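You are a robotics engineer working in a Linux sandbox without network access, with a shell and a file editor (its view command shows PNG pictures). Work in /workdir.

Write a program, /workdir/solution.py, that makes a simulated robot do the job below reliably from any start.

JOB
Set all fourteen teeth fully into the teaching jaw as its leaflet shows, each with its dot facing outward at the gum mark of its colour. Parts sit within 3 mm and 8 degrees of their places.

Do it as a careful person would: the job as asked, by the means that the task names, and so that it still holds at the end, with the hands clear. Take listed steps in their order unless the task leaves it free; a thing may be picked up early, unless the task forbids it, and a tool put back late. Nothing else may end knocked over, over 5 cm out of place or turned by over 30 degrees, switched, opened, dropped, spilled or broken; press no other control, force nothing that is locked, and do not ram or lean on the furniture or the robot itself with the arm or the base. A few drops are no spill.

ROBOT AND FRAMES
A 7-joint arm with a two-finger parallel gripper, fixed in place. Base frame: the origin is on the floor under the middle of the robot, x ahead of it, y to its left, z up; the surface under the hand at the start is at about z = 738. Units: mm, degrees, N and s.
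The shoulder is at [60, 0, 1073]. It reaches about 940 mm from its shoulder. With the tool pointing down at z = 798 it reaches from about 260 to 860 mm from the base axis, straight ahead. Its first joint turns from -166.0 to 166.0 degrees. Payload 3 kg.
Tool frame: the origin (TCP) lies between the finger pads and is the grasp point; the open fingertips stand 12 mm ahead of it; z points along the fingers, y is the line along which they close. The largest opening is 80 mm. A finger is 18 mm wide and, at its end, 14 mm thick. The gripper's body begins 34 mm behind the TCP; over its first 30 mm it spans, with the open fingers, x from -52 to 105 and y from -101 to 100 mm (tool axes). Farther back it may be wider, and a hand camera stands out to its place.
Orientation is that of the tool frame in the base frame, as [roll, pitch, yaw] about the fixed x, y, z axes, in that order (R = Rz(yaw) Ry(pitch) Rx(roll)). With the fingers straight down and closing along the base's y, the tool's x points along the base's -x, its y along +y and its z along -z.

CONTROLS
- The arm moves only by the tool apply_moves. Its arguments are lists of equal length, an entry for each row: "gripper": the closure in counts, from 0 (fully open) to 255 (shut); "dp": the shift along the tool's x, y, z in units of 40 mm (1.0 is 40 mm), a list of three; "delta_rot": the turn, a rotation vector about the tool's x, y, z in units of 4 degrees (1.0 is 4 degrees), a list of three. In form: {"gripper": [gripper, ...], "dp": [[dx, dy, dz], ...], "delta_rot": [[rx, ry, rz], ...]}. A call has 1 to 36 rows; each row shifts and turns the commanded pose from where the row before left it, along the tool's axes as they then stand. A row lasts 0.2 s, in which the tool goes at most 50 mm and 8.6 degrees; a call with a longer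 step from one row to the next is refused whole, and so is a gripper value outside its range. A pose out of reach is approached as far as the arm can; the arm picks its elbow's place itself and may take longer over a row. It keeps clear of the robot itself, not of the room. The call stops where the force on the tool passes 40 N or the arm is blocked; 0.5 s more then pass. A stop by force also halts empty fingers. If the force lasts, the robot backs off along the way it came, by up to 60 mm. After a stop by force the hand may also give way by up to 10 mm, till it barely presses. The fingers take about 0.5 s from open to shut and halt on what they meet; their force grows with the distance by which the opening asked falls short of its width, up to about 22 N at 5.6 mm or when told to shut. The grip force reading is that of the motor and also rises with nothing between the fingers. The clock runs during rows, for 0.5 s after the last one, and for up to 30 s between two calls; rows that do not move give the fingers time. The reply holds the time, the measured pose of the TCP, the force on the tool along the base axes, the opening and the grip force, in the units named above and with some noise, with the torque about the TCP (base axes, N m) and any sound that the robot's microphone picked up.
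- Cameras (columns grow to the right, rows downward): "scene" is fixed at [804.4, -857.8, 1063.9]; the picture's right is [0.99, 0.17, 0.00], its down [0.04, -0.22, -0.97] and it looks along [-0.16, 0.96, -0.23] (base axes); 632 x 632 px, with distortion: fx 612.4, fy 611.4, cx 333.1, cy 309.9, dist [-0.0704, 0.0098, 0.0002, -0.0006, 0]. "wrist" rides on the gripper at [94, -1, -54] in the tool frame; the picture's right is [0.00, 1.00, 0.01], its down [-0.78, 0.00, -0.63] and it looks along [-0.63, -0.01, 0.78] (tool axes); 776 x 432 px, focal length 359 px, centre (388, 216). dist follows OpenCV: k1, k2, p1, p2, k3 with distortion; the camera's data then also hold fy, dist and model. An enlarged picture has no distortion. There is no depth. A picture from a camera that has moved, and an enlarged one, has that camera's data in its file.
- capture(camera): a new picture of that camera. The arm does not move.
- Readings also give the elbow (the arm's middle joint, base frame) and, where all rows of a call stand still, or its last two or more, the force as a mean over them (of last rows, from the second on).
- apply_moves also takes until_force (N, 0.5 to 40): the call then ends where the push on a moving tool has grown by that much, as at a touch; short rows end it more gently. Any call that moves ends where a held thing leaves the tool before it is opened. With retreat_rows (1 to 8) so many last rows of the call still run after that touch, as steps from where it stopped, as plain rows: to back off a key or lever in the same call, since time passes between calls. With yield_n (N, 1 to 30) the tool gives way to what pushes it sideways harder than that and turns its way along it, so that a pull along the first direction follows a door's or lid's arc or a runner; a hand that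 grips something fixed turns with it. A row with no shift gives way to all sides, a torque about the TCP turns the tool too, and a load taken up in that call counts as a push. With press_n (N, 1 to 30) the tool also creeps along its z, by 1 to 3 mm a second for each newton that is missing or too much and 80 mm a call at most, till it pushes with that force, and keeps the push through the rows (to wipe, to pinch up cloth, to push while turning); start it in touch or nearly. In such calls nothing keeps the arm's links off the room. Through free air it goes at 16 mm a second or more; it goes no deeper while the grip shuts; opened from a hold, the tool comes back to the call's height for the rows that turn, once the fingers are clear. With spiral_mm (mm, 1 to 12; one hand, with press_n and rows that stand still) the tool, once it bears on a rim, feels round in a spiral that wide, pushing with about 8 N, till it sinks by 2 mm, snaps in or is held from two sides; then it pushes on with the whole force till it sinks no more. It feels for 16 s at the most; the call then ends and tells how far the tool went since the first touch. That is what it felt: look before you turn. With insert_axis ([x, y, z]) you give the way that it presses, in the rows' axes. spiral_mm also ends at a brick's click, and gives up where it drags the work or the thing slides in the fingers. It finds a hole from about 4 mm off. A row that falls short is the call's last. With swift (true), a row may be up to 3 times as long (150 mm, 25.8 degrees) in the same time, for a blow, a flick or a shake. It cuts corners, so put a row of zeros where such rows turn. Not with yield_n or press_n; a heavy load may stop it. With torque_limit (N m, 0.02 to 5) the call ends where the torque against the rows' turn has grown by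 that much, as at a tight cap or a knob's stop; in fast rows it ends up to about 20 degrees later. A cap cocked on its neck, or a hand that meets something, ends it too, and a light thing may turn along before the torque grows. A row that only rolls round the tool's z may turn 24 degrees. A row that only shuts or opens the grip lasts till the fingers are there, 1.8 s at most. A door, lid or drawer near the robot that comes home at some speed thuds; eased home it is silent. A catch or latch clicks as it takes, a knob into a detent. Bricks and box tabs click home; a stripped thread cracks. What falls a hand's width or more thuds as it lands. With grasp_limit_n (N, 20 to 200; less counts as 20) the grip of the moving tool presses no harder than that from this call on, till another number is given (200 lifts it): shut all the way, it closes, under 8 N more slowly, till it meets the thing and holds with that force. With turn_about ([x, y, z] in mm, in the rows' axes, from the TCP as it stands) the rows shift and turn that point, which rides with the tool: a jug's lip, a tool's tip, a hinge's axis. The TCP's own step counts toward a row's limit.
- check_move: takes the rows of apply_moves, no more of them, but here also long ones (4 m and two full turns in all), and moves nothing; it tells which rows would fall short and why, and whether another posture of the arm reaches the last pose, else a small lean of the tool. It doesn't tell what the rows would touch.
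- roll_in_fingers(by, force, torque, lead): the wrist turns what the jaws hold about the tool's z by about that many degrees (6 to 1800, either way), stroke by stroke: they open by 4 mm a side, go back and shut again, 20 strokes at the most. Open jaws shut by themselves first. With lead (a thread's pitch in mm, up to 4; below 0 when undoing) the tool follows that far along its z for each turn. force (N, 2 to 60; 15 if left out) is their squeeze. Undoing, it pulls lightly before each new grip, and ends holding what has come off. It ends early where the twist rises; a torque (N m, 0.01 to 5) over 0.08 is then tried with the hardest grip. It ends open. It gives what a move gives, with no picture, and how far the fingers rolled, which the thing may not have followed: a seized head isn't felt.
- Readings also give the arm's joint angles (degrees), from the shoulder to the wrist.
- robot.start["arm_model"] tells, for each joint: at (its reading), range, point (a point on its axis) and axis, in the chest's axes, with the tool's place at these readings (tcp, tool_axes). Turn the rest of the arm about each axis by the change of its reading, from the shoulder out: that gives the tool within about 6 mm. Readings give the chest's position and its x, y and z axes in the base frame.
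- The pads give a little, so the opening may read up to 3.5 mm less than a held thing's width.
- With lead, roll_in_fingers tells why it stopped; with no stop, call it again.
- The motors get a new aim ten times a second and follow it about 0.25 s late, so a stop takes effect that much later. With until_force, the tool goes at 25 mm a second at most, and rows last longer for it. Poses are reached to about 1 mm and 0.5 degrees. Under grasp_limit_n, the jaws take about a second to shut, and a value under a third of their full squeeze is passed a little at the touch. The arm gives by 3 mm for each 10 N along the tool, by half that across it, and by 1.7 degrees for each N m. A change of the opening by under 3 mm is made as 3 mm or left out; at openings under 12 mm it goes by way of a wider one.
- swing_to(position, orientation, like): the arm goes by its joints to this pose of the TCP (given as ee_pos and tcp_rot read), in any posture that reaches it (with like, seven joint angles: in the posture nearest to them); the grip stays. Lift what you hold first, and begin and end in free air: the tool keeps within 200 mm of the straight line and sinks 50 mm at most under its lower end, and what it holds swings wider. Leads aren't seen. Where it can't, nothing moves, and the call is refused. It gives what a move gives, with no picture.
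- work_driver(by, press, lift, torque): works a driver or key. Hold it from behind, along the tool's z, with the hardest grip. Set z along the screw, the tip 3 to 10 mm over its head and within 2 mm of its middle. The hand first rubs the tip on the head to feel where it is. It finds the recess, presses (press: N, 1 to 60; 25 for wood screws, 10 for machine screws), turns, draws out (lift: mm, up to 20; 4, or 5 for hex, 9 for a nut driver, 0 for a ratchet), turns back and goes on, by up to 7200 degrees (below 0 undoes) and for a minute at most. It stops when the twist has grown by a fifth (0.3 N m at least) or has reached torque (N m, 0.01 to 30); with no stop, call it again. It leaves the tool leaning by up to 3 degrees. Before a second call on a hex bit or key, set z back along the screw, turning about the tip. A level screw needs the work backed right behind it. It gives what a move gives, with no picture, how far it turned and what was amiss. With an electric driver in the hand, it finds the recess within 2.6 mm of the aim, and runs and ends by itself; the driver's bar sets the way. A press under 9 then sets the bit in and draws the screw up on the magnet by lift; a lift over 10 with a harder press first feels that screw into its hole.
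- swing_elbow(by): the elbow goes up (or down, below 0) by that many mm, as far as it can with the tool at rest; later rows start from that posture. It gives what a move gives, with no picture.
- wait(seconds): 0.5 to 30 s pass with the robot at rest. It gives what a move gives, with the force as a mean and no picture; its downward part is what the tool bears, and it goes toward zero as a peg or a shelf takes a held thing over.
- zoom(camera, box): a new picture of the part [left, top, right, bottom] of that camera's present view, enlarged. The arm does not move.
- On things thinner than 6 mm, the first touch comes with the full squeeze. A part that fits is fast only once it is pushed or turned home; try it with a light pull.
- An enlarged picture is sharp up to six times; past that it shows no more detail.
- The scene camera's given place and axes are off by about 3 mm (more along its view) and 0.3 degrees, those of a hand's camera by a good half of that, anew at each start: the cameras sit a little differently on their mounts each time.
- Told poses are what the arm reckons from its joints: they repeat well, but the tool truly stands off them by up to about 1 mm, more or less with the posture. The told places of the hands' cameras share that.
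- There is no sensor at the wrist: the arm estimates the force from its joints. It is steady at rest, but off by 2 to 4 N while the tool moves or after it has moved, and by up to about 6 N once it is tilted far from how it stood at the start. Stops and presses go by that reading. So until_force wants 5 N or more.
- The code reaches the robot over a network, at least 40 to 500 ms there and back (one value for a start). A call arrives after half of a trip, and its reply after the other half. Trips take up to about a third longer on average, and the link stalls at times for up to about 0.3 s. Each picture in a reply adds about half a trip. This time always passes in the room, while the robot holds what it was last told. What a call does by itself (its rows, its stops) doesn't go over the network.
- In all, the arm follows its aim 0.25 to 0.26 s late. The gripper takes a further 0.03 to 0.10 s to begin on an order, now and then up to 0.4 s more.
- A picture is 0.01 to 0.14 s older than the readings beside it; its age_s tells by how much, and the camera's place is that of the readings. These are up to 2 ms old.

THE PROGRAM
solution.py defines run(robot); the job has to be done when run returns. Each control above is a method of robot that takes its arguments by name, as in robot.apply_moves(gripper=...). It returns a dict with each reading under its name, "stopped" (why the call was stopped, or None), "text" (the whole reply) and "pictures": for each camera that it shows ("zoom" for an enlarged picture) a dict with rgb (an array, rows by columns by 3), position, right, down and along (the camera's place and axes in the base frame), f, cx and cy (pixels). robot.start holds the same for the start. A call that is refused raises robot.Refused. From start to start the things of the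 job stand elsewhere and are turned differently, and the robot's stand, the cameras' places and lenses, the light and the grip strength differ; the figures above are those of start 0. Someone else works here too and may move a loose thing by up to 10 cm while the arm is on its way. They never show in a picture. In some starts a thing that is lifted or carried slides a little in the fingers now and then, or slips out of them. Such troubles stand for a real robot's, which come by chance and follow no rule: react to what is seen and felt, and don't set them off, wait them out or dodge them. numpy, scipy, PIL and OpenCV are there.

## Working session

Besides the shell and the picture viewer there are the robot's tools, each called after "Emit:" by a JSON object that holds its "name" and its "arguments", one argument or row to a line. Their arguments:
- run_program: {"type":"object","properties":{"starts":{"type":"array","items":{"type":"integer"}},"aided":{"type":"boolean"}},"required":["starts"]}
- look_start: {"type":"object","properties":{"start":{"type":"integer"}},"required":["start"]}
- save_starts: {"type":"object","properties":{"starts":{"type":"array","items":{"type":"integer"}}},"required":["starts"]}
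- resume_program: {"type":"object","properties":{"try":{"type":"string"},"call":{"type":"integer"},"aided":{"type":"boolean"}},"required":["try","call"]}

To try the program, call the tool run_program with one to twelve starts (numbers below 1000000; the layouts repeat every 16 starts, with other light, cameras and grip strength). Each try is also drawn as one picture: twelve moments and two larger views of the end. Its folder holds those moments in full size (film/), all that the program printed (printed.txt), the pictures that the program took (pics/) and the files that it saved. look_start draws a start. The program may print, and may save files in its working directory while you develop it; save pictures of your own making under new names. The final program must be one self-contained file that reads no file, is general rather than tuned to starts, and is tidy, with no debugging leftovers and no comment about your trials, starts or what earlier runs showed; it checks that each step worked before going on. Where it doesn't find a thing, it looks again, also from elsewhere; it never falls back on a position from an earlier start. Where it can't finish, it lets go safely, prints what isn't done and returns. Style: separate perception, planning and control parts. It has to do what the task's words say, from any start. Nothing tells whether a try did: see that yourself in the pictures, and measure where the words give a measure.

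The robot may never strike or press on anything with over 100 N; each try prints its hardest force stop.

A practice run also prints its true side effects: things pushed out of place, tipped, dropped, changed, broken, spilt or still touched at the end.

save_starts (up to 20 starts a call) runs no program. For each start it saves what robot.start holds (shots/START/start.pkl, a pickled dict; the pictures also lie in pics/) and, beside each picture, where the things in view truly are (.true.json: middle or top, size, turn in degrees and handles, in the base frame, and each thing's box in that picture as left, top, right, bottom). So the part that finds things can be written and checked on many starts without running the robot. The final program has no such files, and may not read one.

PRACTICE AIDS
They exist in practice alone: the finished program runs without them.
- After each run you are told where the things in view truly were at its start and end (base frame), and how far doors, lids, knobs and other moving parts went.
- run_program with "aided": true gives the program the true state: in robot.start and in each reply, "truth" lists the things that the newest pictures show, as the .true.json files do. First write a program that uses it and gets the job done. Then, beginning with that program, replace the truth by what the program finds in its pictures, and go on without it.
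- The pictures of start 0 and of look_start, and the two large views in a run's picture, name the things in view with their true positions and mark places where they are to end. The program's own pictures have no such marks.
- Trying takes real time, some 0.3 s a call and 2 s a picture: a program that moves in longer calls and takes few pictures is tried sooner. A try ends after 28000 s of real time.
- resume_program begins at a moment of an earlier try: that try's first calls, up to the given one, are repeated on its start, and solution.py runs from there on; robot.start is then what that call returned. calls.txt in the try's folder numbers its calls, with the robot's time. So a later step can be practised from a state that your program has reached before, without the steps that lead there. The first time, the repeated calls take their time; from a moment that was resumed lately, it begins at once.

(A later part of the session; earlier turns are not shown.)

```bash
cd /workdir && cat src/p3*.py src/p4*.py
```

```text
# =============================================================================================
# Perception: the jaw, and the hand camera's calibration
# =============================================================================================

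GUM_COLOUR = np.array([215, 135, 150])
MARK_COLOURS = dict(zip(KINDS, np.array([(195, 62, 70), (222, 128, 78), (230, 192, 85), (88, 162, 105),
                                         (78, 116, 195), (148, 94, 190), (75, 74, 80)])))

Sighting = namedtuple("Sighting", "view marks pixels")


def plane_grid(frame, xs, ys):
    x, y = np.meshgrid(xs, ys)
    return apply(frame, np.stack([x, y, np.zeros_like(x)], -1))


def pink_places(view, level):
    """Places within the arm's reach at which a picture shows something pink, the largest first."""
    found = blobs(cv2.morphologyEx(view.pink, cv2.MORPH_CLOSE, np.ones((7, 7))) > 0.5, 60)
    places = [view.on_level(pixel, level) for pixel, _ in sorted(found, key=lambda blob: -blob[1])]
    return [place for place in places if 300 < length(place[:2]) < 950]


def guess_jaw(view, level, scales):
    """The jaw that best explains the pink in a picture, to a few mm, or None."""
    cell = 3.0
    xs = np.arange(-480, 481, cell)
    grid = plane_grid(make_pose(view.on_level(view.size / 2, level)), xs, xs)
    pink = sample(view.pink, view.project(grid))
    pink = cv2.GaussianBlur(cv2.morphologyEx(pink, cv2.MORPH_CLOSE, np.ones((9, 9))), (0, 0), 1.0)
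    sections, half = gum_sections(), 50
    pink = np.pad(pink, half)
    row, column = np.unravel_index(cv2.blur(pink, (60, 60))[half:-half, half:-half].argmax(), grid.shape[:2])
    rows, columns = (slice(max(at - 30, 0), at + 31 + 2 * half) for at in (row, column))
    # The gum's flank shows as a second band, shifted toward the eye.
    flank = (view.eye - grid[row, column]) * (GUM_HEIGHT - PLATE_HEIGHT) / (view.eye[2] - level + GUM_HEIGHT)
    best, jaw = 0.45, None
    for scale, yaw in itertools.product(scales, range(0, 360, 3)):
        band = np.zeros((2 * half + 1,) * 2, np.float32)
        edges = sections @ turn(UP * yaw).T * scale
        ring = np.vstack([edges[:, 0], edges[::-1, 1]])
        for shift in (0, flank * scale):
            cv2.fillPoly(band, [np.round(((ring + shift)[:, :2] / cell + half) * 8).astype(np.int32)], 1.0, shift=3)
        _, match, _, (u, v) = cv2.minMaxLoc(cv2.matchTemplate(pink[rows, columns], band, cv2.TM_CCOEFF_NORMED))
        if match > best:
            best, jaw = match, Jaw(make_pose(grid[rows.start + v, columns.start + u], turn(UP * yaw)), scale)
    return jaw


def find_marks(view, jaw, reach, hidden):
    """The gum marks that show within reach (mm) of where the jaw would have them."""
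    cell = 0.2
    half = np.array(MARK_HALF) * jaw.scale
    columns, rows = np.round((half + 1.0) / cell).astype(int)
    x, y = np.meshgrid(np.arange(-columns, columns + 1) * cell, np.arange(-rows, rows + 1) * cell)
    beyond = np.hypot(np.maximum(np.abs(x) - half[0] + 2, 0), np.maximum(np.abs(y) - half[1] + 2, 0)) - 2
    slack = int(reach / cell)
    xs, ys = (np.arange(-n - slack, n + slack + 1) * cell for n in (columns, rows))
    marks, pixels = [], []
    for index, (kind, side) in enumerate(ARCH):
        frame = make_pose(jaw.place(MARKS[index]), jaw.socket(kind, side)[:3, :3])
        if sample(hidden, view.project(plane_grid(frame, x[0, ::4], y[::4, 0])), 1).any():
            continue
        soft = 0.15 + 1.2 / view.pixels_per_mm(frame[:3, 3])
        patch = sample(view.rgb, view.project(plane_grid(frame, xs, ys))) @ unit(MARK_COLOURS[kind] - GUM_COLOUR)
        match = cv2.matchTemplate(np.float32(patch - patch.mean()), np.float32(ramp(beyond, soft, -soft)),
                                  cv2.TM_CCOEFF_NORMED)
        _, best, _, (u, v) = cv2.minMaxLoc(match)
        if best > 0.8 and 0 < u < 2 * slack and 0 < v < 2 * slack:
            fine = [0.5 * (c - a) / max(2 * b - a - c, 1e-6) for a, b, c in (match[v, u - 1:u + 2], match[v - 1:v + 2, u])]
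            marks.append(index)
            pixels.append(view.project(apply(frame, np.r_[(np.add((u, v), fine) - slack) * cell, 0])))
    return Sighting(view, np.array(marks, int), np.reshape(pixels, (-1, 2)))


def align(source, target, stretch):
    """The turn, scale and shift in the plane that take source points to target points."""
    a, b = (p[:, 0] + 1j * p[:, 1] for p in (source, target))
    factor = np.vdot(a - a.mean(), b - b.mean()) / np.vdot(a - a.mean(), a - a.mean())
    factor = factor if stretch else factor / abs(factor)
    return factor, b.mean() - factor * a.mean()


def track_jaw(view, jaw, reach, hidden, least=4, stretch=False):
    """The jaw as the gum marks of one picture place it, with those marks; (None, None) if too few agree."""
    seen = find_marks(view, jaw, reach, hidden)
    if len(seen.marks) < least:
        return None, None
    level = jaw.pose[2, 3]
    model, found = MARKS[seen.marks] * jaw.scale, view.on_level(seen.pixels, level)

    def fitted(chosen):
        factor, shift = align(model[chosen], found[chosen], stretch)
        return Jaw(make_pose((shift.real, shift.imag, level), turn(UP * np.angle(factor, deg=True))),
                   jaw.scale * abs(factor))

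    tolerance = 0.6 + 0.8 / view.pixels_per_mm(found.mean(0))
    agreeing = max((length(fitted(list(pair)).place(MARKS[seen.marks]) - found) < tolerance
                    for pair in itertools.combinations(range(len(found)), 2)), key=np.sum)
    if agreeing.sum() < least:
        return None, None
    return fitted(agreeing), Sighting(view, seen.marks[agreeing], seen.pixels[agreeing])


def detect_jaw(view, level, scale=None):
    """Finds the jaw anywhere in a picture, taking the gum's top to be at the given level."""
    jaw = guess_jaw(view, level, [scale] if scale else np.arange(0.9, 1.3, 0.06))
    for reach, least in ((8, 4), (3, 6)):
        if jaw is not None:
            jaw, _ = track_jaw(view, jaw, reach, view.fingers, least, stretch=scale is None)
    return jaw


def calibrate(sightings, jaw):
    """The jaw and the error of the camera's mount that fit all sightings, and the misfit in pixels."""
    told = [camera_pose(seen.view.picture) for seen in sightings]

    def unpack(x):
        return Jaw(make_pose(x[:3], turn(UP * x[3])), x[4] / 100), make_pose(x[5:8], turn(x[8:11]))

    def misses(x):
        trial, correction = unpack(x)
        gaps = []
        for seen, pose, wobble in zip(sightings, told, x[11:].reshape(-1, 3)):
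            local = apply(inverse(pose @ correction), trial.place(MARKS[seen.marks]) + wobble)
            gaps.append(seen.view.centre + seen.view.f * local[:, :2] / local[:, 2:] - seen.pixels)
        return np.concatenate(gaps).ravel()

    first = np.r_[jaw.pose[:3, 3], bearing(jaw.pose[:3, 0]), 100 * jaw.scale, np.zeros(6 + 3 * len(told))]
    x = least_squares(lambda x: np.r_[misses(x) / 0.25, x[5:8] / 2.5, x[8:11] / 0.2, x[11:] / 0.3], first).x
    return *unpack(x), np.sqrt(np.mean(misses(x) ** 2))


def white_gains(views, jaw):
    """Channel gains that make the jaw's white plate grey."""
    patch = plane_grid(np.eye(4), np.linspace(-25, 25, 12), np.linspace(-10, 90, 24))
    points = jaw.place(patch - UP * (GUM_HEIGHT - PLATE_HEIGHT))
    colours = np.vstack([sample(view.picture["rgb"], view.project(points)).reshape(-1, 3) for view in views])
    colours = colours[(colours.min(1) > 100) & (colours[:, 0] < 1.12 * colours[:, 1])].astype(float)
    if len(colours) < 50:
        return np.ones(3)
    glare = np.maximum(colours.max(1), 248) + 0.1 * (colours.max(1) > 248) * colours.sum(1)
    white = np.median(colours[glare <= np.sort(glare)[49]], 0)
    return white.mean() / white


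# =============================================================================================
# Perception: the pose of one tooth
# =============================================================================================

Outline = namedtuple("Outline", "points normals inner outer")
Fit = namedtuple("Fit", "pose score cover dot")

# How far a pose may be expected to differ from its guess: three shifts, three turns.
FREE = (15, 15, 15, 40, 40, 40)
STANDING = (15, 15, 8, 0.01, 0.01, 40)
NUDGED = (10, 10, 0.01, 0.01, 0.01, 0.01)
GRIPPED = (0.4, 0.4, 0.4, 1.5, 0.6, 0.6)
SLID = (6, 1, 6, 10, 20, 5)
SOCKETED = (0.15, 0.15, 8, 1, 1, 2)


def depth_inside(polygon, normals, pixels):
    """How far pixels lie inside a convex polygon (below 0 outside)."""
    return ((polygon * normals).sum(1) - pixels @ normals.T).min(1)


def outline(shape, pose, view, spacing):
    """Points (tooth frame) on the edges that the tooth shows, with the labels on both sides."""
    hulls = []
    for part in shape.back_to_front(apply(inverse(pose), view.eye)):
        pixels = view.project(apply(pose, part.points))
        order = cv2.convexHull(pixels.astype(np.float32), returnPoints=False)[:, 0]
        sides = pixels[np.roll(order, -1)] - pixels[order]
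        hulls.append((part, order, pixels[order], unit(sides[:, ::-1] * [1, -1]), length(sides)))
    step = spacing * view.pixels_per_mm(pose[:3, 3])
    found = []
    for rank, (part, order, _, normals, lengths) in enumerate(hulls):
        ends = np.cumsum(lengths)
        along = np.arange(step / 2, ends[-1], step)
        side = np.searchsorted(ends, along)
        rest = ((ends[side] - along) / lengths[side])[:, None]
        points = part.points[order[side]] * rest + part.points[np.roll(order, -1)[side]] * (1 - rest)
        beyond = view.project(apply(pose, points)) + normals[side] * 0.25 * step / spacing
        outer, seen = np.zeros(len(points), int), np.ones(len(points), bool)
        for other_rank, (other, _, polygon, other_normals, _) in enumerate(hulls):
            if other_rank != rank:
                depth = depth_inside(polygon, other_normals, beyond)
                if other_rank < rank:
                    outer[depth > 0] = other.label
                else:
                    seen &= depth < -0.6 * step / spacing
        seen &= outer != part.label
        found.append((points[seen], normals[side][seen], np.full(seen.sum(), part.label), outer[seen]))
    return Outline(*map(np.concatenate, zip(*found)))


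def find_edges(view, kind, line, pixels, reach, hidden):
    """For each outline point, the offset (pixels) to the likeliest edge within reach, and its weight."""
    step = max(0.7, reach / 10)
    count = int(np.ceil(reach / step))
    offsets = np.arange(-count - 4, count + 5) * step
    probes = pixels[:, None] + offsets[:, None] * line.normals[:, None]
    colour = np.log(sample(view.rgb, probes) + 20)
    paint, ivory = sample(view.paint(kind), probes), sample(view.ivory, probes)
    own = np.where((line.inner == PAINT)[:, None], paint, np.where((line.outer == PAINT)[:, None], 1 - paint, ivory))

    def window(values, shift):
        return values[:, 4 + shift:values.shape[1] - 4 + shift]

    before, slope, after = (length(window(colour, k + 1) - window(colour, k - 1)) for k in (-1, 0, 1))
    drop = sum(window(own, -k) - window(own, k) for k in (2, 3, 4)) / 3
    merit = (slope >= before) * (slope >= after) * slope ** 2 / (slope ** 2 + 0.12 ** 2) * np.maximum(0.25 + drop, 0)
    best = (merit * np.exp(-0.7 * (offsets[4:-4] / reach) ** 2)).argmax(1)
    before, slope, after, merit = (a[np.arange(len(best)), best] for a in (before, slope, after, merit))
    peak = np.clip(0.5 * (after - before) / np.maximum(2 * slope - before - after, 1e-6), -0.5, 0.5)
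    offset = offsets[4 + best] + peak * step
    ends = np.stack([pixels, pixels + offset[:, None] * line.normals], 1)
    visible = sample(hidden, ends, 1).max(1) == 0
    return offset, np.minimum(merit, 1.0) * visible, visible


def refine(shape, pose, views, hidden, reaches, spread=FREE, axes=np.eye(3), spacing=1.5):
    """Moves a guess till its outlines lie on edges of the pictures; spread is along the given axes."""
    guess = pose
    stiffness = np.kron(np.eye(2), axes.T) / np.array(spread, float)[:, None]
    for reach in reaches:
        pivot = apply(pose, shape.middle)
        rows, gaps, weights, widths = [], [], [], []
        for view, mask in zip(views, hidden):
            line = outline(shape, pose, view, spacing)
            if not len(line.points):
                continue
            points, zoom = apply(pose, line.points), view.pixels_per_mm(pivot)
            pixels = view.project(points)
            span = max(reach, 2.0 / zoom)
            offset, weight, _ = find_edges(view, shape.kind, line, pixels, span * zoom, mask)
            pull = np.c_[line.normals, -((pixels - view.centre) * line.normals).sum(1) / view.f] @ view.pose[:3, :3].T
            rows.append(np.c_[pull, np.radians(np.cross(points - pivot, pull))])
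            gaps.append(offset * view.depth(points) / view.f)
            widths.append(np.full(len(points), 0.3 * span))
            weights.append(weight)
        if not rows:
            break
        rows, gaps, weights, widths = map(np.concatenate, (rows, gaps, weights, widths))
        strayed = np.r_[pivot - apply(guess, shape.middle), turn_vector(pose[:3, :3] @ guess[:3, :3].T)]
        prior, move = stiffness.T @ stiffness, np.zeros(6)
        for slack in (3.0, 1.5, 1.0):
            trust = weights / (1 + ((gaps - rows @ move) / (slack * widths)) ** 2) ** 2 / (4 * widths ** 2 + 0.1)
            move = np.linalg.solve((rows.T * trust) @ rows + prior, rows.T @ (trust * gaps) - prior @ strayed)
        pose = shifted(turned(pose, turn(move[3:]), pivot), move[:3])
    return pose


class Patch:
    """A square of a picture around a point, with what each cell gains as paint or as ivory."""

    def __init__(self, view, kind, centre, half, cell, hidden):
        self.view, self.cell = view, cell
        self.size = 2 * int(half / cell) + 1
        self.step = cell * view.pixels_per_mm(centre)
        self.origin = view.project(centre) - self.size // 2 * self.step
        pixels = self.origin + self.step * np.dstack(np.meshgrid(*[np.arange(self.size)] * 2))
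        paint, ivory = sample(view.paint(kind), pixels), sample(view.ivory, pixels)
        self.seen = np.float32(sample(hidden, pixels, 1) == 0)
        self.gains = {PAINT: 2.5 * (paint - 0.4) * self.seen, IVORY: (ivory - 0.4 - paint) * self.seen}

    def cells(self, points):
        return (self.view.project(points) - self.origin) / self.step

    def labels(self, shape, pose):
        labels = np.zeros((self.size, self.size), np.uint8)
        for part in shape.back_to_front(apply(inverse(pose), self.view.eye)):
            fill_hull(labels, self.cells(apply(pose, part.points)), part.label)
        return labels

    def cover(self, shape, pose):
        """What the tooth gains in this pose, and the most that it could (mm^2)."""
        labels = self.labels(shape, pose)
        gained = sum(gain[labels == label].sum() for label, gain in self.gains.items())
        most = 1.5 * self.seen[labels == PAINT].sum() + 0.6 * self.seen[labels == IVORY].sum()
        return np.array([gained, most]) * self.cell ** 2

    def sweep(self, shape, pose, shifts):
        """What the tooth gains for each shift of this pose (mm^2)."""
        labels, middle = self.labels(shape, pose), apply(pose, shape.middle)
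        gained = sum(cv2.filter2D(gain, -1, np.float32(labels == label), borderType=cv2.BORDER_CONSTANT)
                     for label, gain in self.gains.items())
        return sample(gained, self.cells(middle + shifts) - self.cells(middle) + self.size // 2) * self.cell ** 2


AXIS_GUESSES = [turn(UP * heading) @ turn((0, tilt, 0)) for tilt, count in ((0, 1), (25, 8), (55, 14), (85, 16), (180, 1))
                for heading in np.arange(count) * 360 / count]


def rough_poses(shape, near, reach, views, hidden, floor):
    """The likeliest places and axes of a tooth whose middle is within reach of a point, best first."""
    patches = [Patch(view, shape.kind, near, 0.6 * shape.height + reach, 1.0, mask) for view, mask in zip(views, hidden)]
    steps, lifts = np.arange(-reach, reach + 0.1, 1.5), np.arange(-1.5, 36, 2.0)
    shifts = plane_grid(np.eye(4), steps, steps).reshape(1, -1, 3) + lifts[:, None, None] * UP
    found = []
    for axes in AXIS_GUESSES:
        pose = make_pose(near - axes @ shape.middle, axes)
        pose = shifted(pose, UP * (floor - apply(pose, shape.points)[:, 2].min()))
        gained = np.mean([np.maximum(patch.sweep(shape, pose, shifts), 0) for patch in patches], 0)
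        gained = gained * (1 - 0.003 * np.abs(shifts[..., 2]))
        found.append((gained.max(), shifted(pose, shifts.reshape(-1, 3)[gained.argmax()])))
    found.sort(key=lambda entry: -entry[0])
    return [pose for gained, pose in found[:3] if gained > max(0.9 * found[0][0], 40)]


def dot_evidence(shape, pose, view, hidden):
    """Up to 1 where the picture shows the dot as the pose has it, down to -1 where it should and doesn't."""
    middle = shape.dot.points[:16].mean(0)
    rim = shape.dot.points[:16] - middle
    facing = -unit(apply(inverse(pose), view.eye) - middle)[1]
    pixels = view.project(apply(pose, np.array([middle + 0.5 * rim, middle + 1.6 * rim + (0, 0.6, 0)])))
    if facing < 0.2 or sample(hidden, pixels, 1)[0].any():
        return 0.0
    inside, around = sample(view.rgb, pixels).min(2)
    return ramp(facing, 0.2, 0.45) * (2 * ramp(np.percentile(inside, 70) / (np.median(around) + 1), 0.85, 0.6) - 1)


def judge(shape, pose, views, hidden):
    """How well a pose explains the pictures: by its areas, its edges and its dot."""
    middle = apply(pose, shape.middle)
    areas, edges, dots = np.array([0.0, 20.0]), [0.0], []
    for view, mask in zip(views, hidden):
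        zoom = view.pixels_per_mm(middle)
        areas += Patch(view, shape.kind, middle, 0.65 * shape.height, max(0.3, 0.5 / zoom), mask).cover(shape, pose)
        dots.append(dot_evidence(shape, pose, view, mask))
        line = outline(shape, pose, view, 1.0)
        if len(line.points):
            width = 0.3 * zoom + 0.5
            pixels = view.project(apply(pose, line.points))
            offset, weight, visible = find_edges(view, shape.kind, line, pixels, 3 * width, mask)
            edges.extend((weight * np.exp(-0.5 * (offset / width) ** 2))[visible])
    cover, dot = areas[0] / areas[1], max(dots) if max(dots) > 0.3 else min(dots)
    return Fit(pose, cover + np.mean(edges) + 0.15 * dot, cover, dot)


def settle(shape, pose, views, hidden, reaches):
    """Refines a pose; a tooth that is nearly upright stands on its foot."""
    pose = refine(shape, pose, views, hidden, reaches[:-1], STANDING if tilt_of(pose) < 0.5 else FREE)
    if tilt_of(pose) > 7:
        return refine(shape, pose, views, hidden, reaches[-1:])
    pose = turned(pose, least_turn(pose[:3, 2], UP), apply(pose, shape.middle))
    return refine(shape, pose, views, hidden, reaches[-2:], STANDING)


def rolled(pose, angle):
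    return pose @ make_pose(axes=turn(UP * angle))


def locate(shape, near, reach, views, hidden, floor, rolls=12):
    """Fits of a tooth near a point, one for each way round that it might be turned, best first."""
    def fitted(pose):
        return judge(shape, settle(shape, pose, views, hidden, (3, 2, 1.2, 0.7)), views, hidden)

    guesses = [fitted(rolled(pose, angle)) for pose in rough_poses(shape, near, reach, views, hidden, floor)
               for angle in (0, 90)]
    if not guesses:
        return []
    best = max(guesses, key=lambda fit: fit.score)
    if best.cover < 0.15:
        return []
    fits = [best] + [fitted(rolled(best.pose, angle)) for angle in np.arange(1, rolls) * 360 / rolls]
    return sorted(fits, key=lambda fit: -fit.score)


def lead_of(fits):
    """By how much the best fit beats those that are turned another way."""
    rivals = [fit.score for fit in fits if angle_between(fit.pose[:3, 1], fits[0].pose[:3, 1]) > 25]
    return fits[0].score - max(rivals, default=0.0)


def paint_spots(view, shape, hidden, level):
    """Where the paint of a tooth's kind shows next to ivory: places on the given level, and areas."""
    spots = []
    for pixel, area in blobs((view.paint(shape.kind) > 0.5) & (hidden == 0), 8):
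        point = view.on_level(pixel, level)
        zoom = view.pixels_per_mm(point) * shape.scale
        low, high = (np.maximum(pixel + way * 20 * zoom, 0).astype(int) for way in (-1, 1))
        ivory = view.ivory[low[1]:high[1], low[0]:high[0]].sum()
        if 25 < area / zoom ** 2 < 1500 and ivory / zoom ** 2 > 50:
            spots.append((point, area / zoom ** 2))
    return spots
```

```bash
cd /workdir && cat src/p5*.py src/p6*.py
```

```text
# =============================================================================================
# Perception: the table, the leaflet stands behind the work, and the racks
# =============================================================================================

MAP_CELL = 2.0
RACK_HALF = (100.5, 58.0)
RACK_CUPS = np.array([(x, -30.0, 0) for x in (-75, -25, 25, 75)] + [(x, 30.0, 0) for x in (-50, 0, 50)])
RACK_CUP_HALF = 13.5

Rack = namedtuple("Rack", "pose overturned")


def chroma(rgb):
    return np.log((rgb[..., ::2] + 5) / (rgb[..., 1:2] + 5))


def mosaic(views, images, grid):
    """The mean of per-view images over the points of a grid; nearer views count more."""
    total, weights = 0.0, 1e-9
    for view, image in zip(views, images):
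        pixels = view.project(grid)
        weight = (sample(view.fingers, pixels, 1) == 0) * (view.depth(grid) > 50) * (400 / length(grid - view.eye)) ** 3
        total = total + np.atleast_3d(sample(image, pixels)) * weight[..., None]
        weights = weights + weight[..., None]
    return np.float32(total / weights)


def surfaces(views, jaw):
    """For each view, three maps: bare table, cream card and mint-green rack."""
    xs = np.arange(-330, 331, 6.0)
    around = plane_grid(make_pose([*jaw.pose[:2, 3], jaw.table]), xs, xs)
    samples = [sample(view.rgb * (1 - view.fingers[..., None]), view.project(around)).reshape(-1, 3) for view in views]
    samples = [colours[colours.min(1) > 35] for colours in samples]
    colours = np.vstack(samples)
    cool = colours[chroma(colours)[:, 0] < -0.03]
    tint = np.median(chroma(cool[cool[:, 1] <= np.percentile(cool[:, 1], 70)]), 0)
    maps = []
    for view, colours in zip(views, samples):
        alike = colours[length(chroma(colours) - tint) < 0.07]
        smooth = cv2.GaussianBlur(view.rgb, (0, 0), 1.0)
        shade, hue = smooth[..., 1] / np.median((alike if len(alike) > 50 else cool)[:, 1]), chroma(smooth)
        rack = (shade > 1.35) & (hue[..., 0] < -0.07) & (hue[..., 1] < 0.06)
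        bare = (length(hue - tint) < np.clip(0.6 * length(tint), 0.06, 0.1)) & (shade > 0.35) & (shade < 1.7) & ~rack
        card = (shade > 1.05) & (np.abs(hue[..., 0] - 0.03) < 0.08) & (np.abs(hue[..., 1] + 0.05) < 0.14) & ~bare
        maps.append(np.dstack([bare, card, rack]).astype(np.float32))
    return maps


def table_frame(views, maps, jaw):
    """The table's long edges are the direction along which its outline is sharpest."""
    origin, xs = np.r_[jaw.pose[:2, 3], jaw.table], np.arange(-520, 521, 4.0)
    grid = plane_grid(make_pose(origin), xs, xs)
    points = (grid - origin)[(mosaic(views, maps, grid)[..., 0] > 0.5) & (length(grid - origin) < 520)]
    points = points + np.random.default_rng(0).uniform(-2, 2, points.shape)

    def sharpness(angle):
        profile = np.histogram(points @ towards(angle), np.arange(-520, 521, 4))[0].astype(float)
        return np.sum(ndimage.gaussian_filter1d(profile, 1.5, order=1) ** 2)

    return make_pose(origin, turn(UP * (max(bearing(origin) + np.arange(-50, 51), key=sharpness) - 90)))


class Table:
    """The work strip. Its frame lies under the jaw, with x along the table and y toward the stands."""

    def __init__(self, views, jaw):
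        self.z, self.scale = jaw.table, jaw.scale
        maps = surfaces(views, jaw)
        self.frame = table_frame(views, maps, jaw)
        self.xs, self.ys = np.arange(-640, 641, MAP_CELL), np.arange(-340, 341, MAP_CELL)
        self.grid = plane_grid(self.frame, self.xs, self.ys)
        bare, card, _ = cv2.split(mosaic(views, maps, self.grid))
        on_plate = (np.abs(apply(inverse(jaw.pose), self.grid)[..., :2]) < np.multiply(PLATE_HALF, jaw.scale) + 4).all(-1)
        self.feet = self._find_feet(bare, card * ~on_plate)
        self.top = self._find_top((bare > 0.5) & (self.ys[:, None] < self.feet))
        self.racks = self._find_racks(views, maps)
        self.to_edge = ndimage.distance_transform_edt(self.top) * MAP_CELL

    def _find_feet(self, bare, card):
        """For each x, the y at which the bare table gives way to the card of a stand."""
        _, pieces, stats, _ = cv2.connectedComponentsWithStats(np.uint8(card > 0.25))
        card = card * (stats[:, cv2.CC_STAT_WIDTH] * MAP_CELL > 150)[pieces]
        bare, card = (ndimage.uniform_filter(a, (4, 9)) for a in (bare, card))
        beyond = np.roll(ndimage.uniform_filter1d(card, 20, axis=0), -12, 0)
        onset = (np.roll(card, -3, 0) - np.roll(card, 3, 0)) * (0.15 + np.roll(bare, 5, 0)) * beyond
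        onset[self.ys < 60] = 0
        found = onset.max(0) > 0.15
        if found.sum() < 60:
            return np.full(len(self.xs), self.ys[-1])
        feet = ndimage.median_filter(self.ys[onset.argmax(0)][found], 51, mode="mirror") - 3.0
        return ndimage.minimum_filter1d(np.interp(self.xs, self.xs[found], feet), 15)

    def _find_top(self, bare):
        """The table's top: the hull of the bare parts, continued under the stands."""
        pieces, count = ndimage.label(ndimage.binary_opening(bare, np.ones((7, 7))))
        sizes = ndimage.sum(bare, pieces, np.arange(count + 1)) * (np.arange(count + 1) > 0)
        rows, columns = np.nonzero((sizes > 0.1 * sizes.max())[pieces])
        widths = np.bincount(rows, minlength=len(self.ys))
        front = np.argmax(widths > 0.45 * widths.max())
        depths = np.bincount(columns[rows >= front], minlength=len(self.xs))
        left, right = np.nonzero(depths > 25)[0][[0, -1]]
        top = np.zeros(bare.shape, bool)
        top[front:, max(left, 1):min(right, len(self.xs) - 1)] = True
        return top

    def _find_racks(self, views, maps):
        mint = mosaic(views, maps, self.grid + UP * RACK_PLATE * self.scale)[..., 2]
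        filled = cv2.morphologyEx(np.float32((mint > 0.5) & self.top), cv2.MORPH_CLOSE, np.ones((21, 21)))
        half = int(62 * self.scale)
        rectangle = corners((-RACK_HALF[0], -RACK_HALF[1], 0), (*RACK_HALF, 0)) * self.scale / MAP_CELL
        racks = []
        for _ in range(2):
            best, pose = 0.5, None
            for yaw in range(0, 180, 2):
                template = np.zeros((2 * half + 1,) * 2, np.float32)
                fill_hull(template, (rectangle @ turn(UP * yaw).T)[:, :2] + half, 1.0)
                _, match, _, (u, v) = cv2.minMaxLoc(cv2.matchTemplate(filled, template / template.sum(), cv2.TM_CCORR))
                if match > best:
                    best, pose = match, make_pose(self.grid[v + half, u + half], self.frame[:3, :3] @ turn(UP * yaw))
            if pose is None:
                break
            local = apply(inverse(pose), self.grid) / self.scale
            filled[(np.abs(local[..., :2]) < np.add(RACK_HALF, 8)).all(-1)] = 0
            # The cups show as dark spots on the plate; an overturned rack shows none.
            plain = [np.mean([mint[length(local - way * cup) < 11].mean() for cup in RACK_CUPS]) for way in (1, -1)]
            racks.append(Rack(pose @ make_pose(axes=turn(UP * 180 * np.argmin(plain))), min(plain) > 0.8))
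        return racks

    def local(self, points):
        return apply(inverse(self.frame), points)

    def edge_distance(self, points):
        """How far points lie inside the table's edges."""
        cells = np.round((self.local(points)[..., :2] - (self.xs[0], self.ys[0])) / MAP_CELL).astype(int)
        return self.to_edge[np.clip(cells[..., 1], 0, len(self.ys) - 1), np.clip(cells[..., 0], 0, len(self.xs) - 1)]

    def stand_distance(self, points):
        """How far points lie from the room that a stand fills, whichever way round it faces."""
        x, y, z = np.moveaxis(self.local(points), -1, 0)
        before = np.interp(x, self.xs, self.feet) - y
        slopes = np.minimum(0.87 * (before + 0.577 * np.maximum(z - 5, 0)), 0.95 * (before + 10 + 0.32 * z))
        overhang = np.maximum(0.87 * (before + 198 - 0.577 * z), before + 33)
        return np.maximum(np.minimum(slopes, overhang), z - 287)

    def in_sight(self, eye, point):
        return self.stand_distance(np.linspace(point, eye, 12)[3:]).min() > 0

    def in_strip(self, point):
        return self.edge_distance(point) > 0 and self.stand_distance(np.r_[point[:2], self.z]) > -50

    def middle_line(self, x):
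        front = self.ys[self.top.any(1).argmax()]
        return apply(self.frame, (x, (front + np.median(self.feet)) / 2, 0))


# =============================================================================================
# Perception: teeth among the other things
# =============================================================================================


class Tooth:
    """A tooth and where it is believed to be. side is 1 or -1 once it sits in the jaw."""

    def __init__(self, shape, pose):
        self.shape, self.kind, self.pose = shape, shape.kind, pose
        self.side = None

    @property
    def middle(self):
        return apply(self.pose, self.shape.middle)

    @property
    def points(self):
        points = self.shape.points
        return apply(self.pose, points[points[:, 2] >= self.shape.root_length] if self.side else points)


def gum_pieces(jaw):
    sections = jaw.place(gum_sections())
    return [np.vstack(pair) for pair in zip(sections, sections[1:])]


def covered(view, things, point=None):
    """The part of a picture that the fingers and some convex things cover; given a point, only things before it."""
    mask = view.fingers.copy()
    for points in things:
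        before = point is None or length((points.mean(0) - view.eye)[:2]) < length((point - view.eye)[:2])
        if before and view.depth(points).min() > 10:
            fill_hull(mask, view.project(points), 1)
    return mask


def spread_views(views, table, point, most):
    """A few of the views that show a point: near ones, at a slant, and from different sides."""
    def merit(view):
        way = view.eye - point
        apart = min([angle_between(way, other.eye - point) for other in chosen] + [35])
        return apart * min(angle_between(way, UP), 40) * view.pixels_per_mm(point) ** 0.5 / length(way)

    chosen = []
    left = [view for view in views if view.shows(point, 25) and table.in_sight(view.eye, point)]
    while left and len(chosen) < most:
        left.sort(key=merit)
        chosen.append(left.pop())
    return chosen


def find_teeth(shape, views, table, jaw, seated):
    """The fits of the loose teeth of one kind that some pictures show, best first."""
    things = gum_pieces(jaw) + [tooth.points for tooth in seated]
    spots = [(point, area) for view in views for point, area in paint_spots(view, shape, covered(view, things), table.z + 12)
             if table.in_strip(point) and table.in_sight(view.eye, point)]
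    fits = []
    for _ in range(8):
        if not spots:
            break
        points, areas = map(np.array, zip(*spots))
        near = length(points[:, None] - points) < 18
        group = near[(near @ np.sqrt(areas)).argmax()]
        spots = [spot for spot, taken in zip(spots, group) if not taken]
        place = np.average(points[group], 0, areas[group]) + UP * 10
        chosen = spread_views(views, table, place, 4)
        if len(chosen) > 1:
            fits += locate(shape, place, 24, chosen, [covered(view, things, place) for view in chosen], table.z, 8)[:1]
    taken, distinct = [tooth.middle for tooth in seated], []
    for fit in sorted(fits, key=lambda fit: -fit.score):
        middle = apply(fit.pose, shape.middle)
        if all(length(middle - other) > 14 for other in taken):
            taken.append(middle)
            distinct.append(fit)
    return distinct


def still_there(shape, pose, view, hidden):
    """Whether a picture shows a tooth within 2.5 mm of a pose."""
    seen = refine(shape, pose, [view], [hidden], (4, 3, 2, 1.2, 0.7), NUDGED)
    return length(seen[:3, 3] - pose[:3, 3]) < 2.5 and judge(shape, seen, [view], [hidden]).score > 0.6


def fit_held(shape, guess, view):
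    """The fit of a tooth in the fingers, which may have slid or swung from where it was gripped."""
    views, hidden, axes = [view], [view.fingers_at(view.gap + 4)], view.tool[:3, :3]
    kept = judge(shape, refine(shape, guess, views, hidden, (2, 1.2, 0.7), GRIPPED, axes), views, hidden)
    fits = []
    for swing, (x, z) in itertools.product((0, -15, 15), ((0, 0), (0, 5), (0, -5), (5, 5), (-5, -5))):
        pose = shifted(turned(guess, turn(axes[:, 1] * swing), view.tool[:3, 3]), axes @ (x, 0, z))
        fits.append(judge(shape, refine(shape, pose, views, hidden, (4, 3, 2, 1.2, 0.7, 0.7), SLID, axes), views, hidden))
    slid = max(fits, key=lambda fit: fit.score)
    return slid if slid.score > kept.score + 0.3 else kept


def fit_seated(shape, seat, view, neighbours):
    """The fit of a tooth in its socket, of which only the collar and the crown show."""
    shape = shape.without_root()
    views, hidden = [view], [covered(view, [tooth.points for tooth in neighbours], seat[:3, 3])]
    poses = [refine(shape, shifted(seat, UP * rise), views, hidden, (3, 2, 1.2, 0.7), SOCKETED) for rise in (0, 5, 10)]
    return max((judge(shape, pose, views, hidden) for pose in poses), key=lambda fit: fit.score)
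```

```bash
cd /workdir && cat src/p7*.py src/p8*.py
```

```text
# =============================================================================================
# Planning: reach and clearance
# =============================================================================================

SHOULDER = np.array([60.0, 0.0, 1073.0])
UPPER_ARM, FOREARM, WRIST_BACK, WRIST_SIDE, STRETCH = 326.6, 392.8, 207.0, 88.0, 710.0
TWIST_RANGE = (66.0, 384.0)

Posture = namedtuple("Posture", "wrist outward stretch bend")

# The hand behind the fingers as rounded boxes in the tool frame: low, high, radius.
HAND = (((-21, -102, -60), (21, 102, -34), 0), ((-30, -102, -112), (30, 102, -60), 0),
        ((-52, -17, -86), (-30, 17, -43), 0), ((30, -6, -100), (80, 6, -65), 0),
        ((89, -8, -65), (89, 8, -65), 19), ((-26, -80, -132), (26, 80, -132), 20),
        ((0, 0, -250), (0, 0, -165), 58))


def down(heading):
    """The axes of a tool that points straight down, with its camera toward a heading."""
    return np.stack([towards(heading), towards(heading - 90), -UP], 1)


def posture(position, pointing):
    """How the arm stands, elbow up, for a place of the TCP and a direction of the fingers."""
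    knuckle = position - WRIST_BACK * pointing - SHOULDER
    radial = forearm = unit(knuckle * (1, 1, 0))
    across = np.eye(3) - np.outer(pointing, pointing)
    for _ in range(3):
        outward = unit(across @ (forearm + (0.3 + max(-2 * forearm @ across @ radial, 0)) * radial))
        wrist = knuckle - WRIST_SIDE * outward
        stretch, line = length(wrist), unit(wrist)
        cosine = min((stretch ** 2 + FOREARM ** 2 - UPPER_ARM ** 2) / (2 * stretch * FOREARM), 1.0)
        forearm = cosine * line - np.sqrt(1 - cosine ** 2) * unit(UP - line[2] * line)
    return Posture(SHOULDER + wrist, outward, stretch, np.degrees(np.arctan2(forearm @ outward, forearm @ pointing)))


def twist_of(tool, stance=None):
    """The hand's turn on the wrist, counted without a jump across the last joint's range."""
    x, y, _ = (stance or posture(tool[:3, 3], tool[:3, 2])).outward @ tool[:3, :3]
    return (bearing((x, y)) - 45) % 360 + 45


def twisted_tool(position, pointing, twist):
    x = turn(-pointing * twist) @ posture(position, pointing).outward
    return make_pose(position, np.stack([x, np.cross(pointing, x), pointing], 1))


def strain(tool):
    """A cost that grows toward the limits of the arm, and is infinite beyond them."""
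    stance = posture(tool[:3, 3], tool[:3, 2])
    twist = twist_of(tool, stance)
    spare = np.array([(STRETCH - stance.stretch) / 30, (stance.stretch - 190) / 40, (stance.bend + 15) / 35,
                      (twist - TWIST_RANGE[0]) / 20, (TWIST_RANGE[1] - twist) / 20, (length(tool[:2, 3]) - 310) / 40])
    return np.inf if spare.min() < 0 else 15 * np.sum(np.maximum(1 - spare, 0) ** 2)


def box_points(low, high, step):
    return np.array(list(itertools.product(*(np.linspace(a, b, int(np.ceil((b - a) / step)) + 1)
                                             for a, b in zip(low, high)))))


def box_distances(points, boxes):
    """For each box, its least distance from some points."""
    low, high = (np.array([box[end] for box in boxes], float)[:, None] for end in (0, 1))
    beyond = np.maximum(low - points, points - high)
    return (length(np.maximum(beyond, 0)) + np.minimum(beyond.max(2), 0)).min(1, initial=1e3)


def rim_points(half, z):
    points = box_points((-half[0], -half[1], z), (half[0], half[1], z), 5)
    return points[(np.abs(points[:, :2]) > np.subtract(half, 0.1)).any(1)]


HAND_POINTS, HAND_RADII = map(np.concatenate, zip(*(
    (points := box_points(low, high, 52), np.full(len(points), radius)) for low, high, radius in HAND)))


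class Room:
    """All that the hand has to keep clear of: the table, the stands, the jaw, the racks and some teeth."""

    def __init__(self, table, jaw, teeth):
        self.table, self.jaw, self.teeth = table, jaw, teeth
        scale, sections = jaw.scale, gum_sections()
        self.slabs = [(shifted(jaw.pose, -UP * GUM_HEIGHT * scale), np.multiply(PLATE_HALF, scale), PLATE_HEIGHT * scale)]
        clouds = [jaw.place(ndimage.zoom(sections, (5, 4, 1), order=1).reshape(-1, 3))]
        for rack in table.racks:
            self.slabs.append((rack.pose, np.multiply(RACK_HALF, scale), scale * (RACK_HEIGHT if rack.overturned else RACK_PLATE)))
            clouds += [apply(rack.pose, (rim_points([RACK_CUP_HALF] * 2, RACK_HEIGHT) + cup) * scale) for cup in RACK_CUPS]
        clouds += [apply(pose, rim_points(half, height)) for pose, half, height in self.slabs]
        self.points = np.vstack(clouds + [tooth.points[::2] for tooth in teeth])

    def floor(self, points):
        """The height of the table, or of the plate that lies on it, under some points."""
        heights = [height * (np.abs((points - pose[:3, 3]) @ pose[:3, :2]) < half).all(-1) for pose, half, height in self.slabs]
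        return self.table.z + np.max(heights, 0)

    def finger_room(self, tool, gap):
        boxes = finger_boxes(gap)
        near = self.points[length(self.points - tool[:3, 3]) < gap / 2 + 65]
        return box_distances(apply(inverse(tool), near), boxes).min()

    def tip_room(self, tool, gap):
        tips = apply(tool, np.vstack([corners(*box) for box in finger_boxes(gap)[:2]]))
        return (tips[:, 2] - self.floor(tips)).min()

    def hand_room(self, tool):
        """The clearance of the hand behind the fingers; the stands, being less well known, count as nearer."""
        points = np.vstack([apply(tool, HAND_POINTS), posture(tool[:3, 3], tool[:3, 2]).wrist])
        radii = np.r_[HAND_RADII, 72]
        room = (np.minimum(points[:, 2] - self.floor(points), self.table.stand_distance(points) - 5) - radii).min()
        if room > 0:
            near = apply(inverse(tool), self.points[self.points[:, 2] > (points[:, 2] - radii).min() - 25])
            near = near[(near[:, 2] < -10) & (np.abs(near[:, :2]) < 135).all(1)]
            room = min(room, (box_distances(near, HAND) - [radius for _, _, radius in HAND]).min())
        return room

    def cost(self, tool, gap, snug=False):
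        """How awkward a pose is, infinite if it can't be taken. Snug fingers may graze seated teeth."""
        cost = strain(tool)
        for room, least, ample, weight in ((lambda: self.tip_room(tool, gap), 1.0, 2.0, 2),
                                           (lambda: self.hand_room(tool), 3.0, 15.0, 30),
                                           (lambda: self.finger_room(tool, gap) + 2.5 * snug, 1.2, 5.0, 30)):
            if cost < np.inf:
                spare = (room() - least) / (ample - least)
                cost += np.inf if spare < 0 else weight * max(1 - spare, 0) ** 2
        return cost

    def passable(self, tool, gap, load=None, margin=12.0):
        """Whether the hand, and the points of a load in the tool frame, pass a pose with room to spare."""
        if posture(tool[:3, 3], tool[:3, 2]).stretch > STRETCH + 2 or self.hand_room(tool) < margin / 2:
            return False
        if load is not None:
            points = apply(tool, load)
            under = self.points[length((self.points - points.mean(0))[:, :2]) < 25 + margin]
            if points[:, 2].min() < under[:, 2].max(initial=self.floor(points).max()) + margin / 2:
                return False
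        return min(self.tip_room(tool, gap), self.finger_room(tool, gap)) > margin

    def hides(self, eye, point):
        """Whether something stands in the line of sight."""
        way, offsets = unit(eye - point), self.points - point
        along = offsets @ way
        return ((along > 12) & (length(offsets - along[:, None] * way) < 6)).any()


def cheapest(options, extra_cost, limit=np.inf):
    """Yields (cost, item) for (base cost, item) options, cheapest first, working out as few extra costs as it can."""
    heap = [(cost, index, False, item) for index, (cost, item) in enumerate(options)]
    heapq.heapify(heap)
    while heap and heap[0][0] < limit:
        cost, index, complete, item = heapq.heappop(heap)
        if complete:
            yield cost, item
        else:
            heapq.heappush(heap, (cost + extra_cost(item), index, True, item))


# =============================================================================================
# Planning: routes and viewpoints
# =============================================================================================


def between(start, goal, step=35.0):
    """Poses along a straight line, turning the way that the wrist can; the start is left out."""
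    twists = twist_of(start), twist_of(goal)
    sweep = abs(twists[1] - twists[0]) + angle_between(start[:3, 2], goal[:3, 2])
    count = int(np.ceil(max(length(goal[:3, 3] - start[:3, 3]) / step, sweep / 7.5, 1)))
    mixes = [(start + (goal - start) * t, np.interp(t, (0, 1), twists)) for t in np.arange(1, count) / count]
    return [twisted_tool(mix[:3, 3], unit(mix[:3, 2]), twist) for mix, twist in mixes] + [goal]


def route(room, start, goal, gap, load=None):
    """Poses that lead up from the start, across and down to the goal, as low as is safe; None if there is no way."""
    table = room.table
    front = -table.frame[:3, 1]

    def drawn_back(pose, distance):
        x, y, _ = table.local(pose[:3, 3])
        return shifted(pose, front * max(y + distance - np.interp(x, table.xs, table.feet), 0))

    for margin, distance, height in itertools.product((12, 5), (0, 90, 140, 190), (70, 95, 120, 145, 180)):
        over = [shifted(pose, UP * max(table.z + height - pose[2, 3], 0)) for pose in (start, goal)]
        stops = [over[0], drawn_back(over[0], distance), drawn_back(over[1], distance), over[1]]
        for turning in (None, 1, 2):
            way = list(stops)
            if turning:
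                way.insert(2, make_pose(stops[turning][:3, 3], stops[3 - turning][:3, :3]))
            across = [pose for a, b in zip(way, way[1:]) if not np.allclose(a, b) for pose in between(a, b, 25)]
            if all(room.passable(pose, gap, load, margin) for pose in across[:-1]):
                return between(start, over[0]) + across + between(over[1], goal)
    return None


Camera = namedtuple("Camera", "mount half_view")


def viewpoints(room, camera, start, target, heading, distance, radius=32.0):
    """Yields tool poses from which the hand camera sees a target, preferring to look from a heading."""
    outward, twist = unit((target - SHOULDER) * (1, 1, 0)), twist_of(start)
    options = []
    for swing, slope, lean, skew in itertools.product(range(-160, 181, 20), (47, 36, 58, 24), (0, 18, 34), (0, 25, -25)):
        axes = least_turn(-UP, np.tan(np.radians(lean)) * outward - UP) @ down(heading + swing + skew)
        eye = target + distance * unit(np.tan(np.radians(slope)) * towards(heading + swing) + UP)
        cost = abs(swing) / 2 + (slope - 47) ** 2 / 15 + lean / 4 + abs(skew) / 5
        options.append((cost, make_pose(eye - axes @ camera.mount[:3, 3], axes)))

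    def extra_cost(tool):
        x, y, z = apply(inverse(tool @ camera.mount), target)
        if z < 0 or ((np.abs([x, y]) + radius) / z > camera.half_view).any():
            return np.inf
        cost, eye = strain(tool), apply(tool, camera.mount[:3, 3])
        if cost == np.inf or not room.table.in_sight(eye, target) or not room.passable(tool, 80, margin=20):
            return np.inf
        return cost + 25 * room.hides(eye, target - UP * 10) + abs(twist_of(tool) - twist) / 20

    return (tool for _, tool in cheapest(options, extra_cost))


def jaw_viewpoints(room, camera, heading, pitch):
    """Yields tool poses of one orientation in which the camera aims at the jaw, the nearest first."""
    axes = down(heading) @ turn((0, pitch, 0))
    for distance in range(190, 400, 30):
        tool = make_pose(room.jaw.pose[:3, 3] - axes @ apply(camera.mount, UP * distance), axes)
        if tool[2, 3] > room.table.z + 115 and strain(tool) < np.inf and room.passable(tool, 80, margin=30):
            yield tool


def hover_over(tool, points):
    """A tool pose raised till the fingertips are above some points."""
    return shifted(tool, UP * max(points[:, 2].max() + 27 - tool[2, 3], 25))


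# =============================================================================================
# Planning: grasps, and where to take a tooth
# =============================================================================================

PAD_MIDDLE, PAD_GIVE = 3.0, 1.2
RELEASE = 6.0

# held is the tooth's pose in the tool frame; goal is its pose when let go; side is None short of the jaw.
Grasp = namedtuple("Grasp", "tool held width opening")
Plan = namedtuple("Plan", "grasp goal side")


def is_upright(pose):
    return tilt_of(pose) < 1


class Planner:
    """Finds ways to take one tooth: into its socket if the grip allows, else to a better place on the table."""

    def __init__(self, room, shape, avoid=None):
        self.room, self.shape, self.avoid = room, shape, avoid
        self.sides = {1, -1} - {tooth.side for tooth in room.teeth if tooth.kind is shape.kind}

    def plans(self, pose):
        """Yields plans, the most direct first."""
        if self.avoid is None:
            yield from itertools.islice(self._into_jaw(pose, 50), 6)
        yield from itertools.islice(self._onto_table(pose, upright=True), 6)
        if self.avoid is None:
            yield from itertools.islice(self._into_jaw(pose, np.inf), 6)
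        if not is_upright(pose):
            yield from itertools.islice(self._onto_table(pose, upright=False), 6)

    def _grips(self, pose):
        """(cost, closing heading, contact in the tooth's frame) of the ways to squeeze a tooth with level fingers."""
        first = bearing(pose[:3, 1]) if abs(pose[2, 2]) > 0.98 else bearing(pose[:3, 2]) + 90
        for heading in first + np.arange(0, 360, 15):
            x, y, z = np.abs(towards(heading) @ pose[:3, :3])
            askew, cornered = np.degrees(np.arcsin(min(z, 1))), 45 - abs(bearing((x, y)) - 45)
            if askew > 78:
                yield 35, heading, self.shape.middle
            elif askew < 31:
                heights = ((0, 28), (2, 31), (10, 34)) if pose[2, 2] > 0.8 else ((0, 28), (4, 24), (6, 32), (20, 17), (30, 9))
                for cost, height in heights:
                    yield cost + 0.8 * askew + 0.4 * cornered * abs(pose[2, 2]), heading, UP * height * self.shape.scale

    def _grasp(self, pose, heading, contact, pitch, aside, spare):
        """The grasp for one choice of the free values, or None if the pads would miss."""
        contact, axes = apply(pose, contact), down(heading + 90) @ turn((0, pitch, 0))
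        tool = make_pose(contact - axes @ (aside, 0, PAD_MIDDLE), axes)
        points = apply(inverse(tool) @ pose, self.shape.points)
        opening = min(2 * np.abs(points[np.abs(points[:, 0]) < 22, 1]).max() + spare, 79)
        tool = shifted(tool, UP * max(2 - self.room.tip_room(tool, opening), 0))
        held, contact = inverse(tool) @ pose, apply(inverse(tool), contact)
        if abs(held[1, 2]) < 0.7:
            held = turned(held, least_turn(held[:3, 2], held[:3, 2] * (1, 0, 1)), contact)
        points = apply(held, self.shape.points)
        on_pad = (np.abs(points[:, 0]) < 11) & (np.abs(points[:, 2] - PAD_MIDDLE) < 11)
        if abs(contact[0]) > 7 or contact[2] > 10 or not on_pad.any() or box_distances(points, HAND[:3]).min() < 2:
            return None
        return Grasp(tool, held, np.ptp(points[on_pad, 1]), opening)

    def _grasps(self, pose, grips, pitches, later_cost, limit=np.inf):
        """Yields grasps by their own cost and by that of what follows."""
        options = [(cost + pitch ** 2 / 60 + 2 * abs(aside) + (14 - spare), (heading, contact, pitch, aside, spare))
                   for (cost, heading, contact), pitch, aside, spare in itertools.product(grips, pitches, (0, -4, 4), (14, 7))]

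        def extra_cost(choice):
            grasp = self._grasp(pose, *choice)
            cost = np.inf if grasp is None else later_cost(grasp)
            return cost if cost == np.inf else cost + self.room.cost(grasp.tool, grasp.opening)

        return (self._grasp(pose, *choice) for _, choice in cheapest(options, extra_cost, limit))

    def seating(self, grasp):
        """The cost and side of the best socket for a tooth held this way; the camera should see the root go in."""
        def cost(side):
            seat = self.room.jaw.seat(self.shape.kind, side)
            blind = grasp.held[0, 0] * side < 0
            return self.room.cost(seat @ inverse(grasp.held), grasp.width + RELEASE, snug=True) + 4 * blind

        return min(((cost(side), side) for side in self.sides), default=(np.inf, None))

    def _into_jaw(self, pose, limit):
        """Between its neighbours a tooth can only be held by its outer and inner face."""
        if is_upright(pose):
            grips = [grip for grip in self._grips(pose) if abs(towards(grip[1]) @ pose[:3, 1]) > 0.99]
            for grasp in self._grasps(pose, grips, range(-30, 31, 6), lambda grasp: self.seating(grasp)[0], limit):
                side = self.seating(grasp)[1]
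                yield Plan(grasp, self.room.jaw.seat(self.shape.kind, side), side)

    @cached_property
    def _spots(self):
        """(cost, point) of some free places on the table."""
        table = self.room.table
        points = table.grid[::6, ::6].reshape(-1, 3)
        points = points[(self.room.floor(points) == table.z) & (table.edge_distance(points) > 35)]
        clear = cKDTree(self.room.points[:, :2]).query(points[:, :2])[0] - self.shape.radius
        stand, radius = table.stand_distance(points), length(points[:, :2])
        costs = (30 * ramp(clear, 45, 10) + 30 * ramp(table.edge_distance(points), 90, 35) + 20 * ramp(stand, 100, 40)
                 + 20 * ramp(radius, 700, 840) + 0.02 * length(points - self.room.jaw.pose[:3, 3]))
        costs[(clear < 10) | (stand < 40) | (radius < 380) | (radius > 840)] = np.inf
        if self.avoid is not None:
            costs[length(points - self.avoid) < 170] = np.inf
        spots = []
        while len(spots) < 10 and costs.min(initial=np.inf) < np.inf:
            spots.append((costs.min(), points[costs.argmin()]))
            costs[length(points - spots[-1][1]) < 40] = np.inf
        return spots

    def _resting(self, axes, spot):
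        """The pose in which a tooth with these axes touches the table at a spot."""
        middle = axes @ self.shape.middle * (1, 1, 0)
        return make_pose(spot - middle - UP * (self.shape.points @ axes[2]).min(), axes)

    def _rest_axes(self, grasp, upright):
        """The axes, up to a turn about the vertical, with which a held tooth can be set on a bare table."""
        axes = grasp.tool[:3, :3] @ grasp.held[:3, :3]
        ways = [axes[:, 2]] if abs(axes[2, 2]) < 0.8 else [grasp.tool[:3, 0], -grasp.tool[:3, 0]]
        choices = [np.eye(3)] if upright else [least_turn(axes[:, 2], unit(way * (1, 1, 0)) + 0.08 * UP) @ axes for way in ways]
        tips = np.vstack([corners(*box) for box in finger_boxes(grasp.opening)])
        tools = [self._resting(axes, np.zeros(3)) @ inverse(grasp.held) for axes in choices]
        rooms = [min((apply(tool, HAND_POINTS)[:, 2] - HAND_RADII).min(), 15 * apply(tool, tips)[:, 2].min()) for tool in tools]
        return choices[np.argmax(rooms)], max(rooms)

    def set_downs(self, grasp, upright):
        """Yields poses on the table in which a held tooth can be left, to be taken up in a better way."""
        axes, _ = self._rest_axes(grasp, upright)
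        options = [(cost, self._resting(turn(UP * yaw) @ axes, spot)) for cost, spot in self._spots for yaw in range(0, 360, 20)]

        def extra_cost(goal):
            tool = goal @ inverse(grasp.held)
            cost = self.room.cost(shifted(tool, UP), grasp.opening) + abs(twist_of(tool) - twist_of(grasp.tool)) / 40
            if upright and cost < np.inf:
                cost += min(self.room.cost(make_pose(goal[:3, 3] + UP * 31 * self.shape.scale, down(bearing(way * goal[:3, 0]))),
                                           2 * self.shape.radius + 14) for way in (1, -1))
            return cost

        return (goal for _, goal in cheapest(options, extra_cost))

    def _onto_table(self, pose, upright):
        def later_cost(grasp):
            room = self._rest_axes(grasp, upright)[1]
            return np.inf if room < 4 else 30 * ramp(room, 15, 3) ** 2

        for grasp in itertools.islice(self._grasps(pose, list(self._grips(pose)), range(-50, 51, 5), later_cost), 12):
            for goal in itertools.islice(self.set_downs(grasp, upright), 0, 40, 1 if upright else 8):
                sequel = self._into_jaw(goal, 50) if upright else self._onto_table(goal, upright=True)
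                if self.avoid is not None or next(sequel, None):
                    yield Plan(grasp, goal, None)
                    break
```

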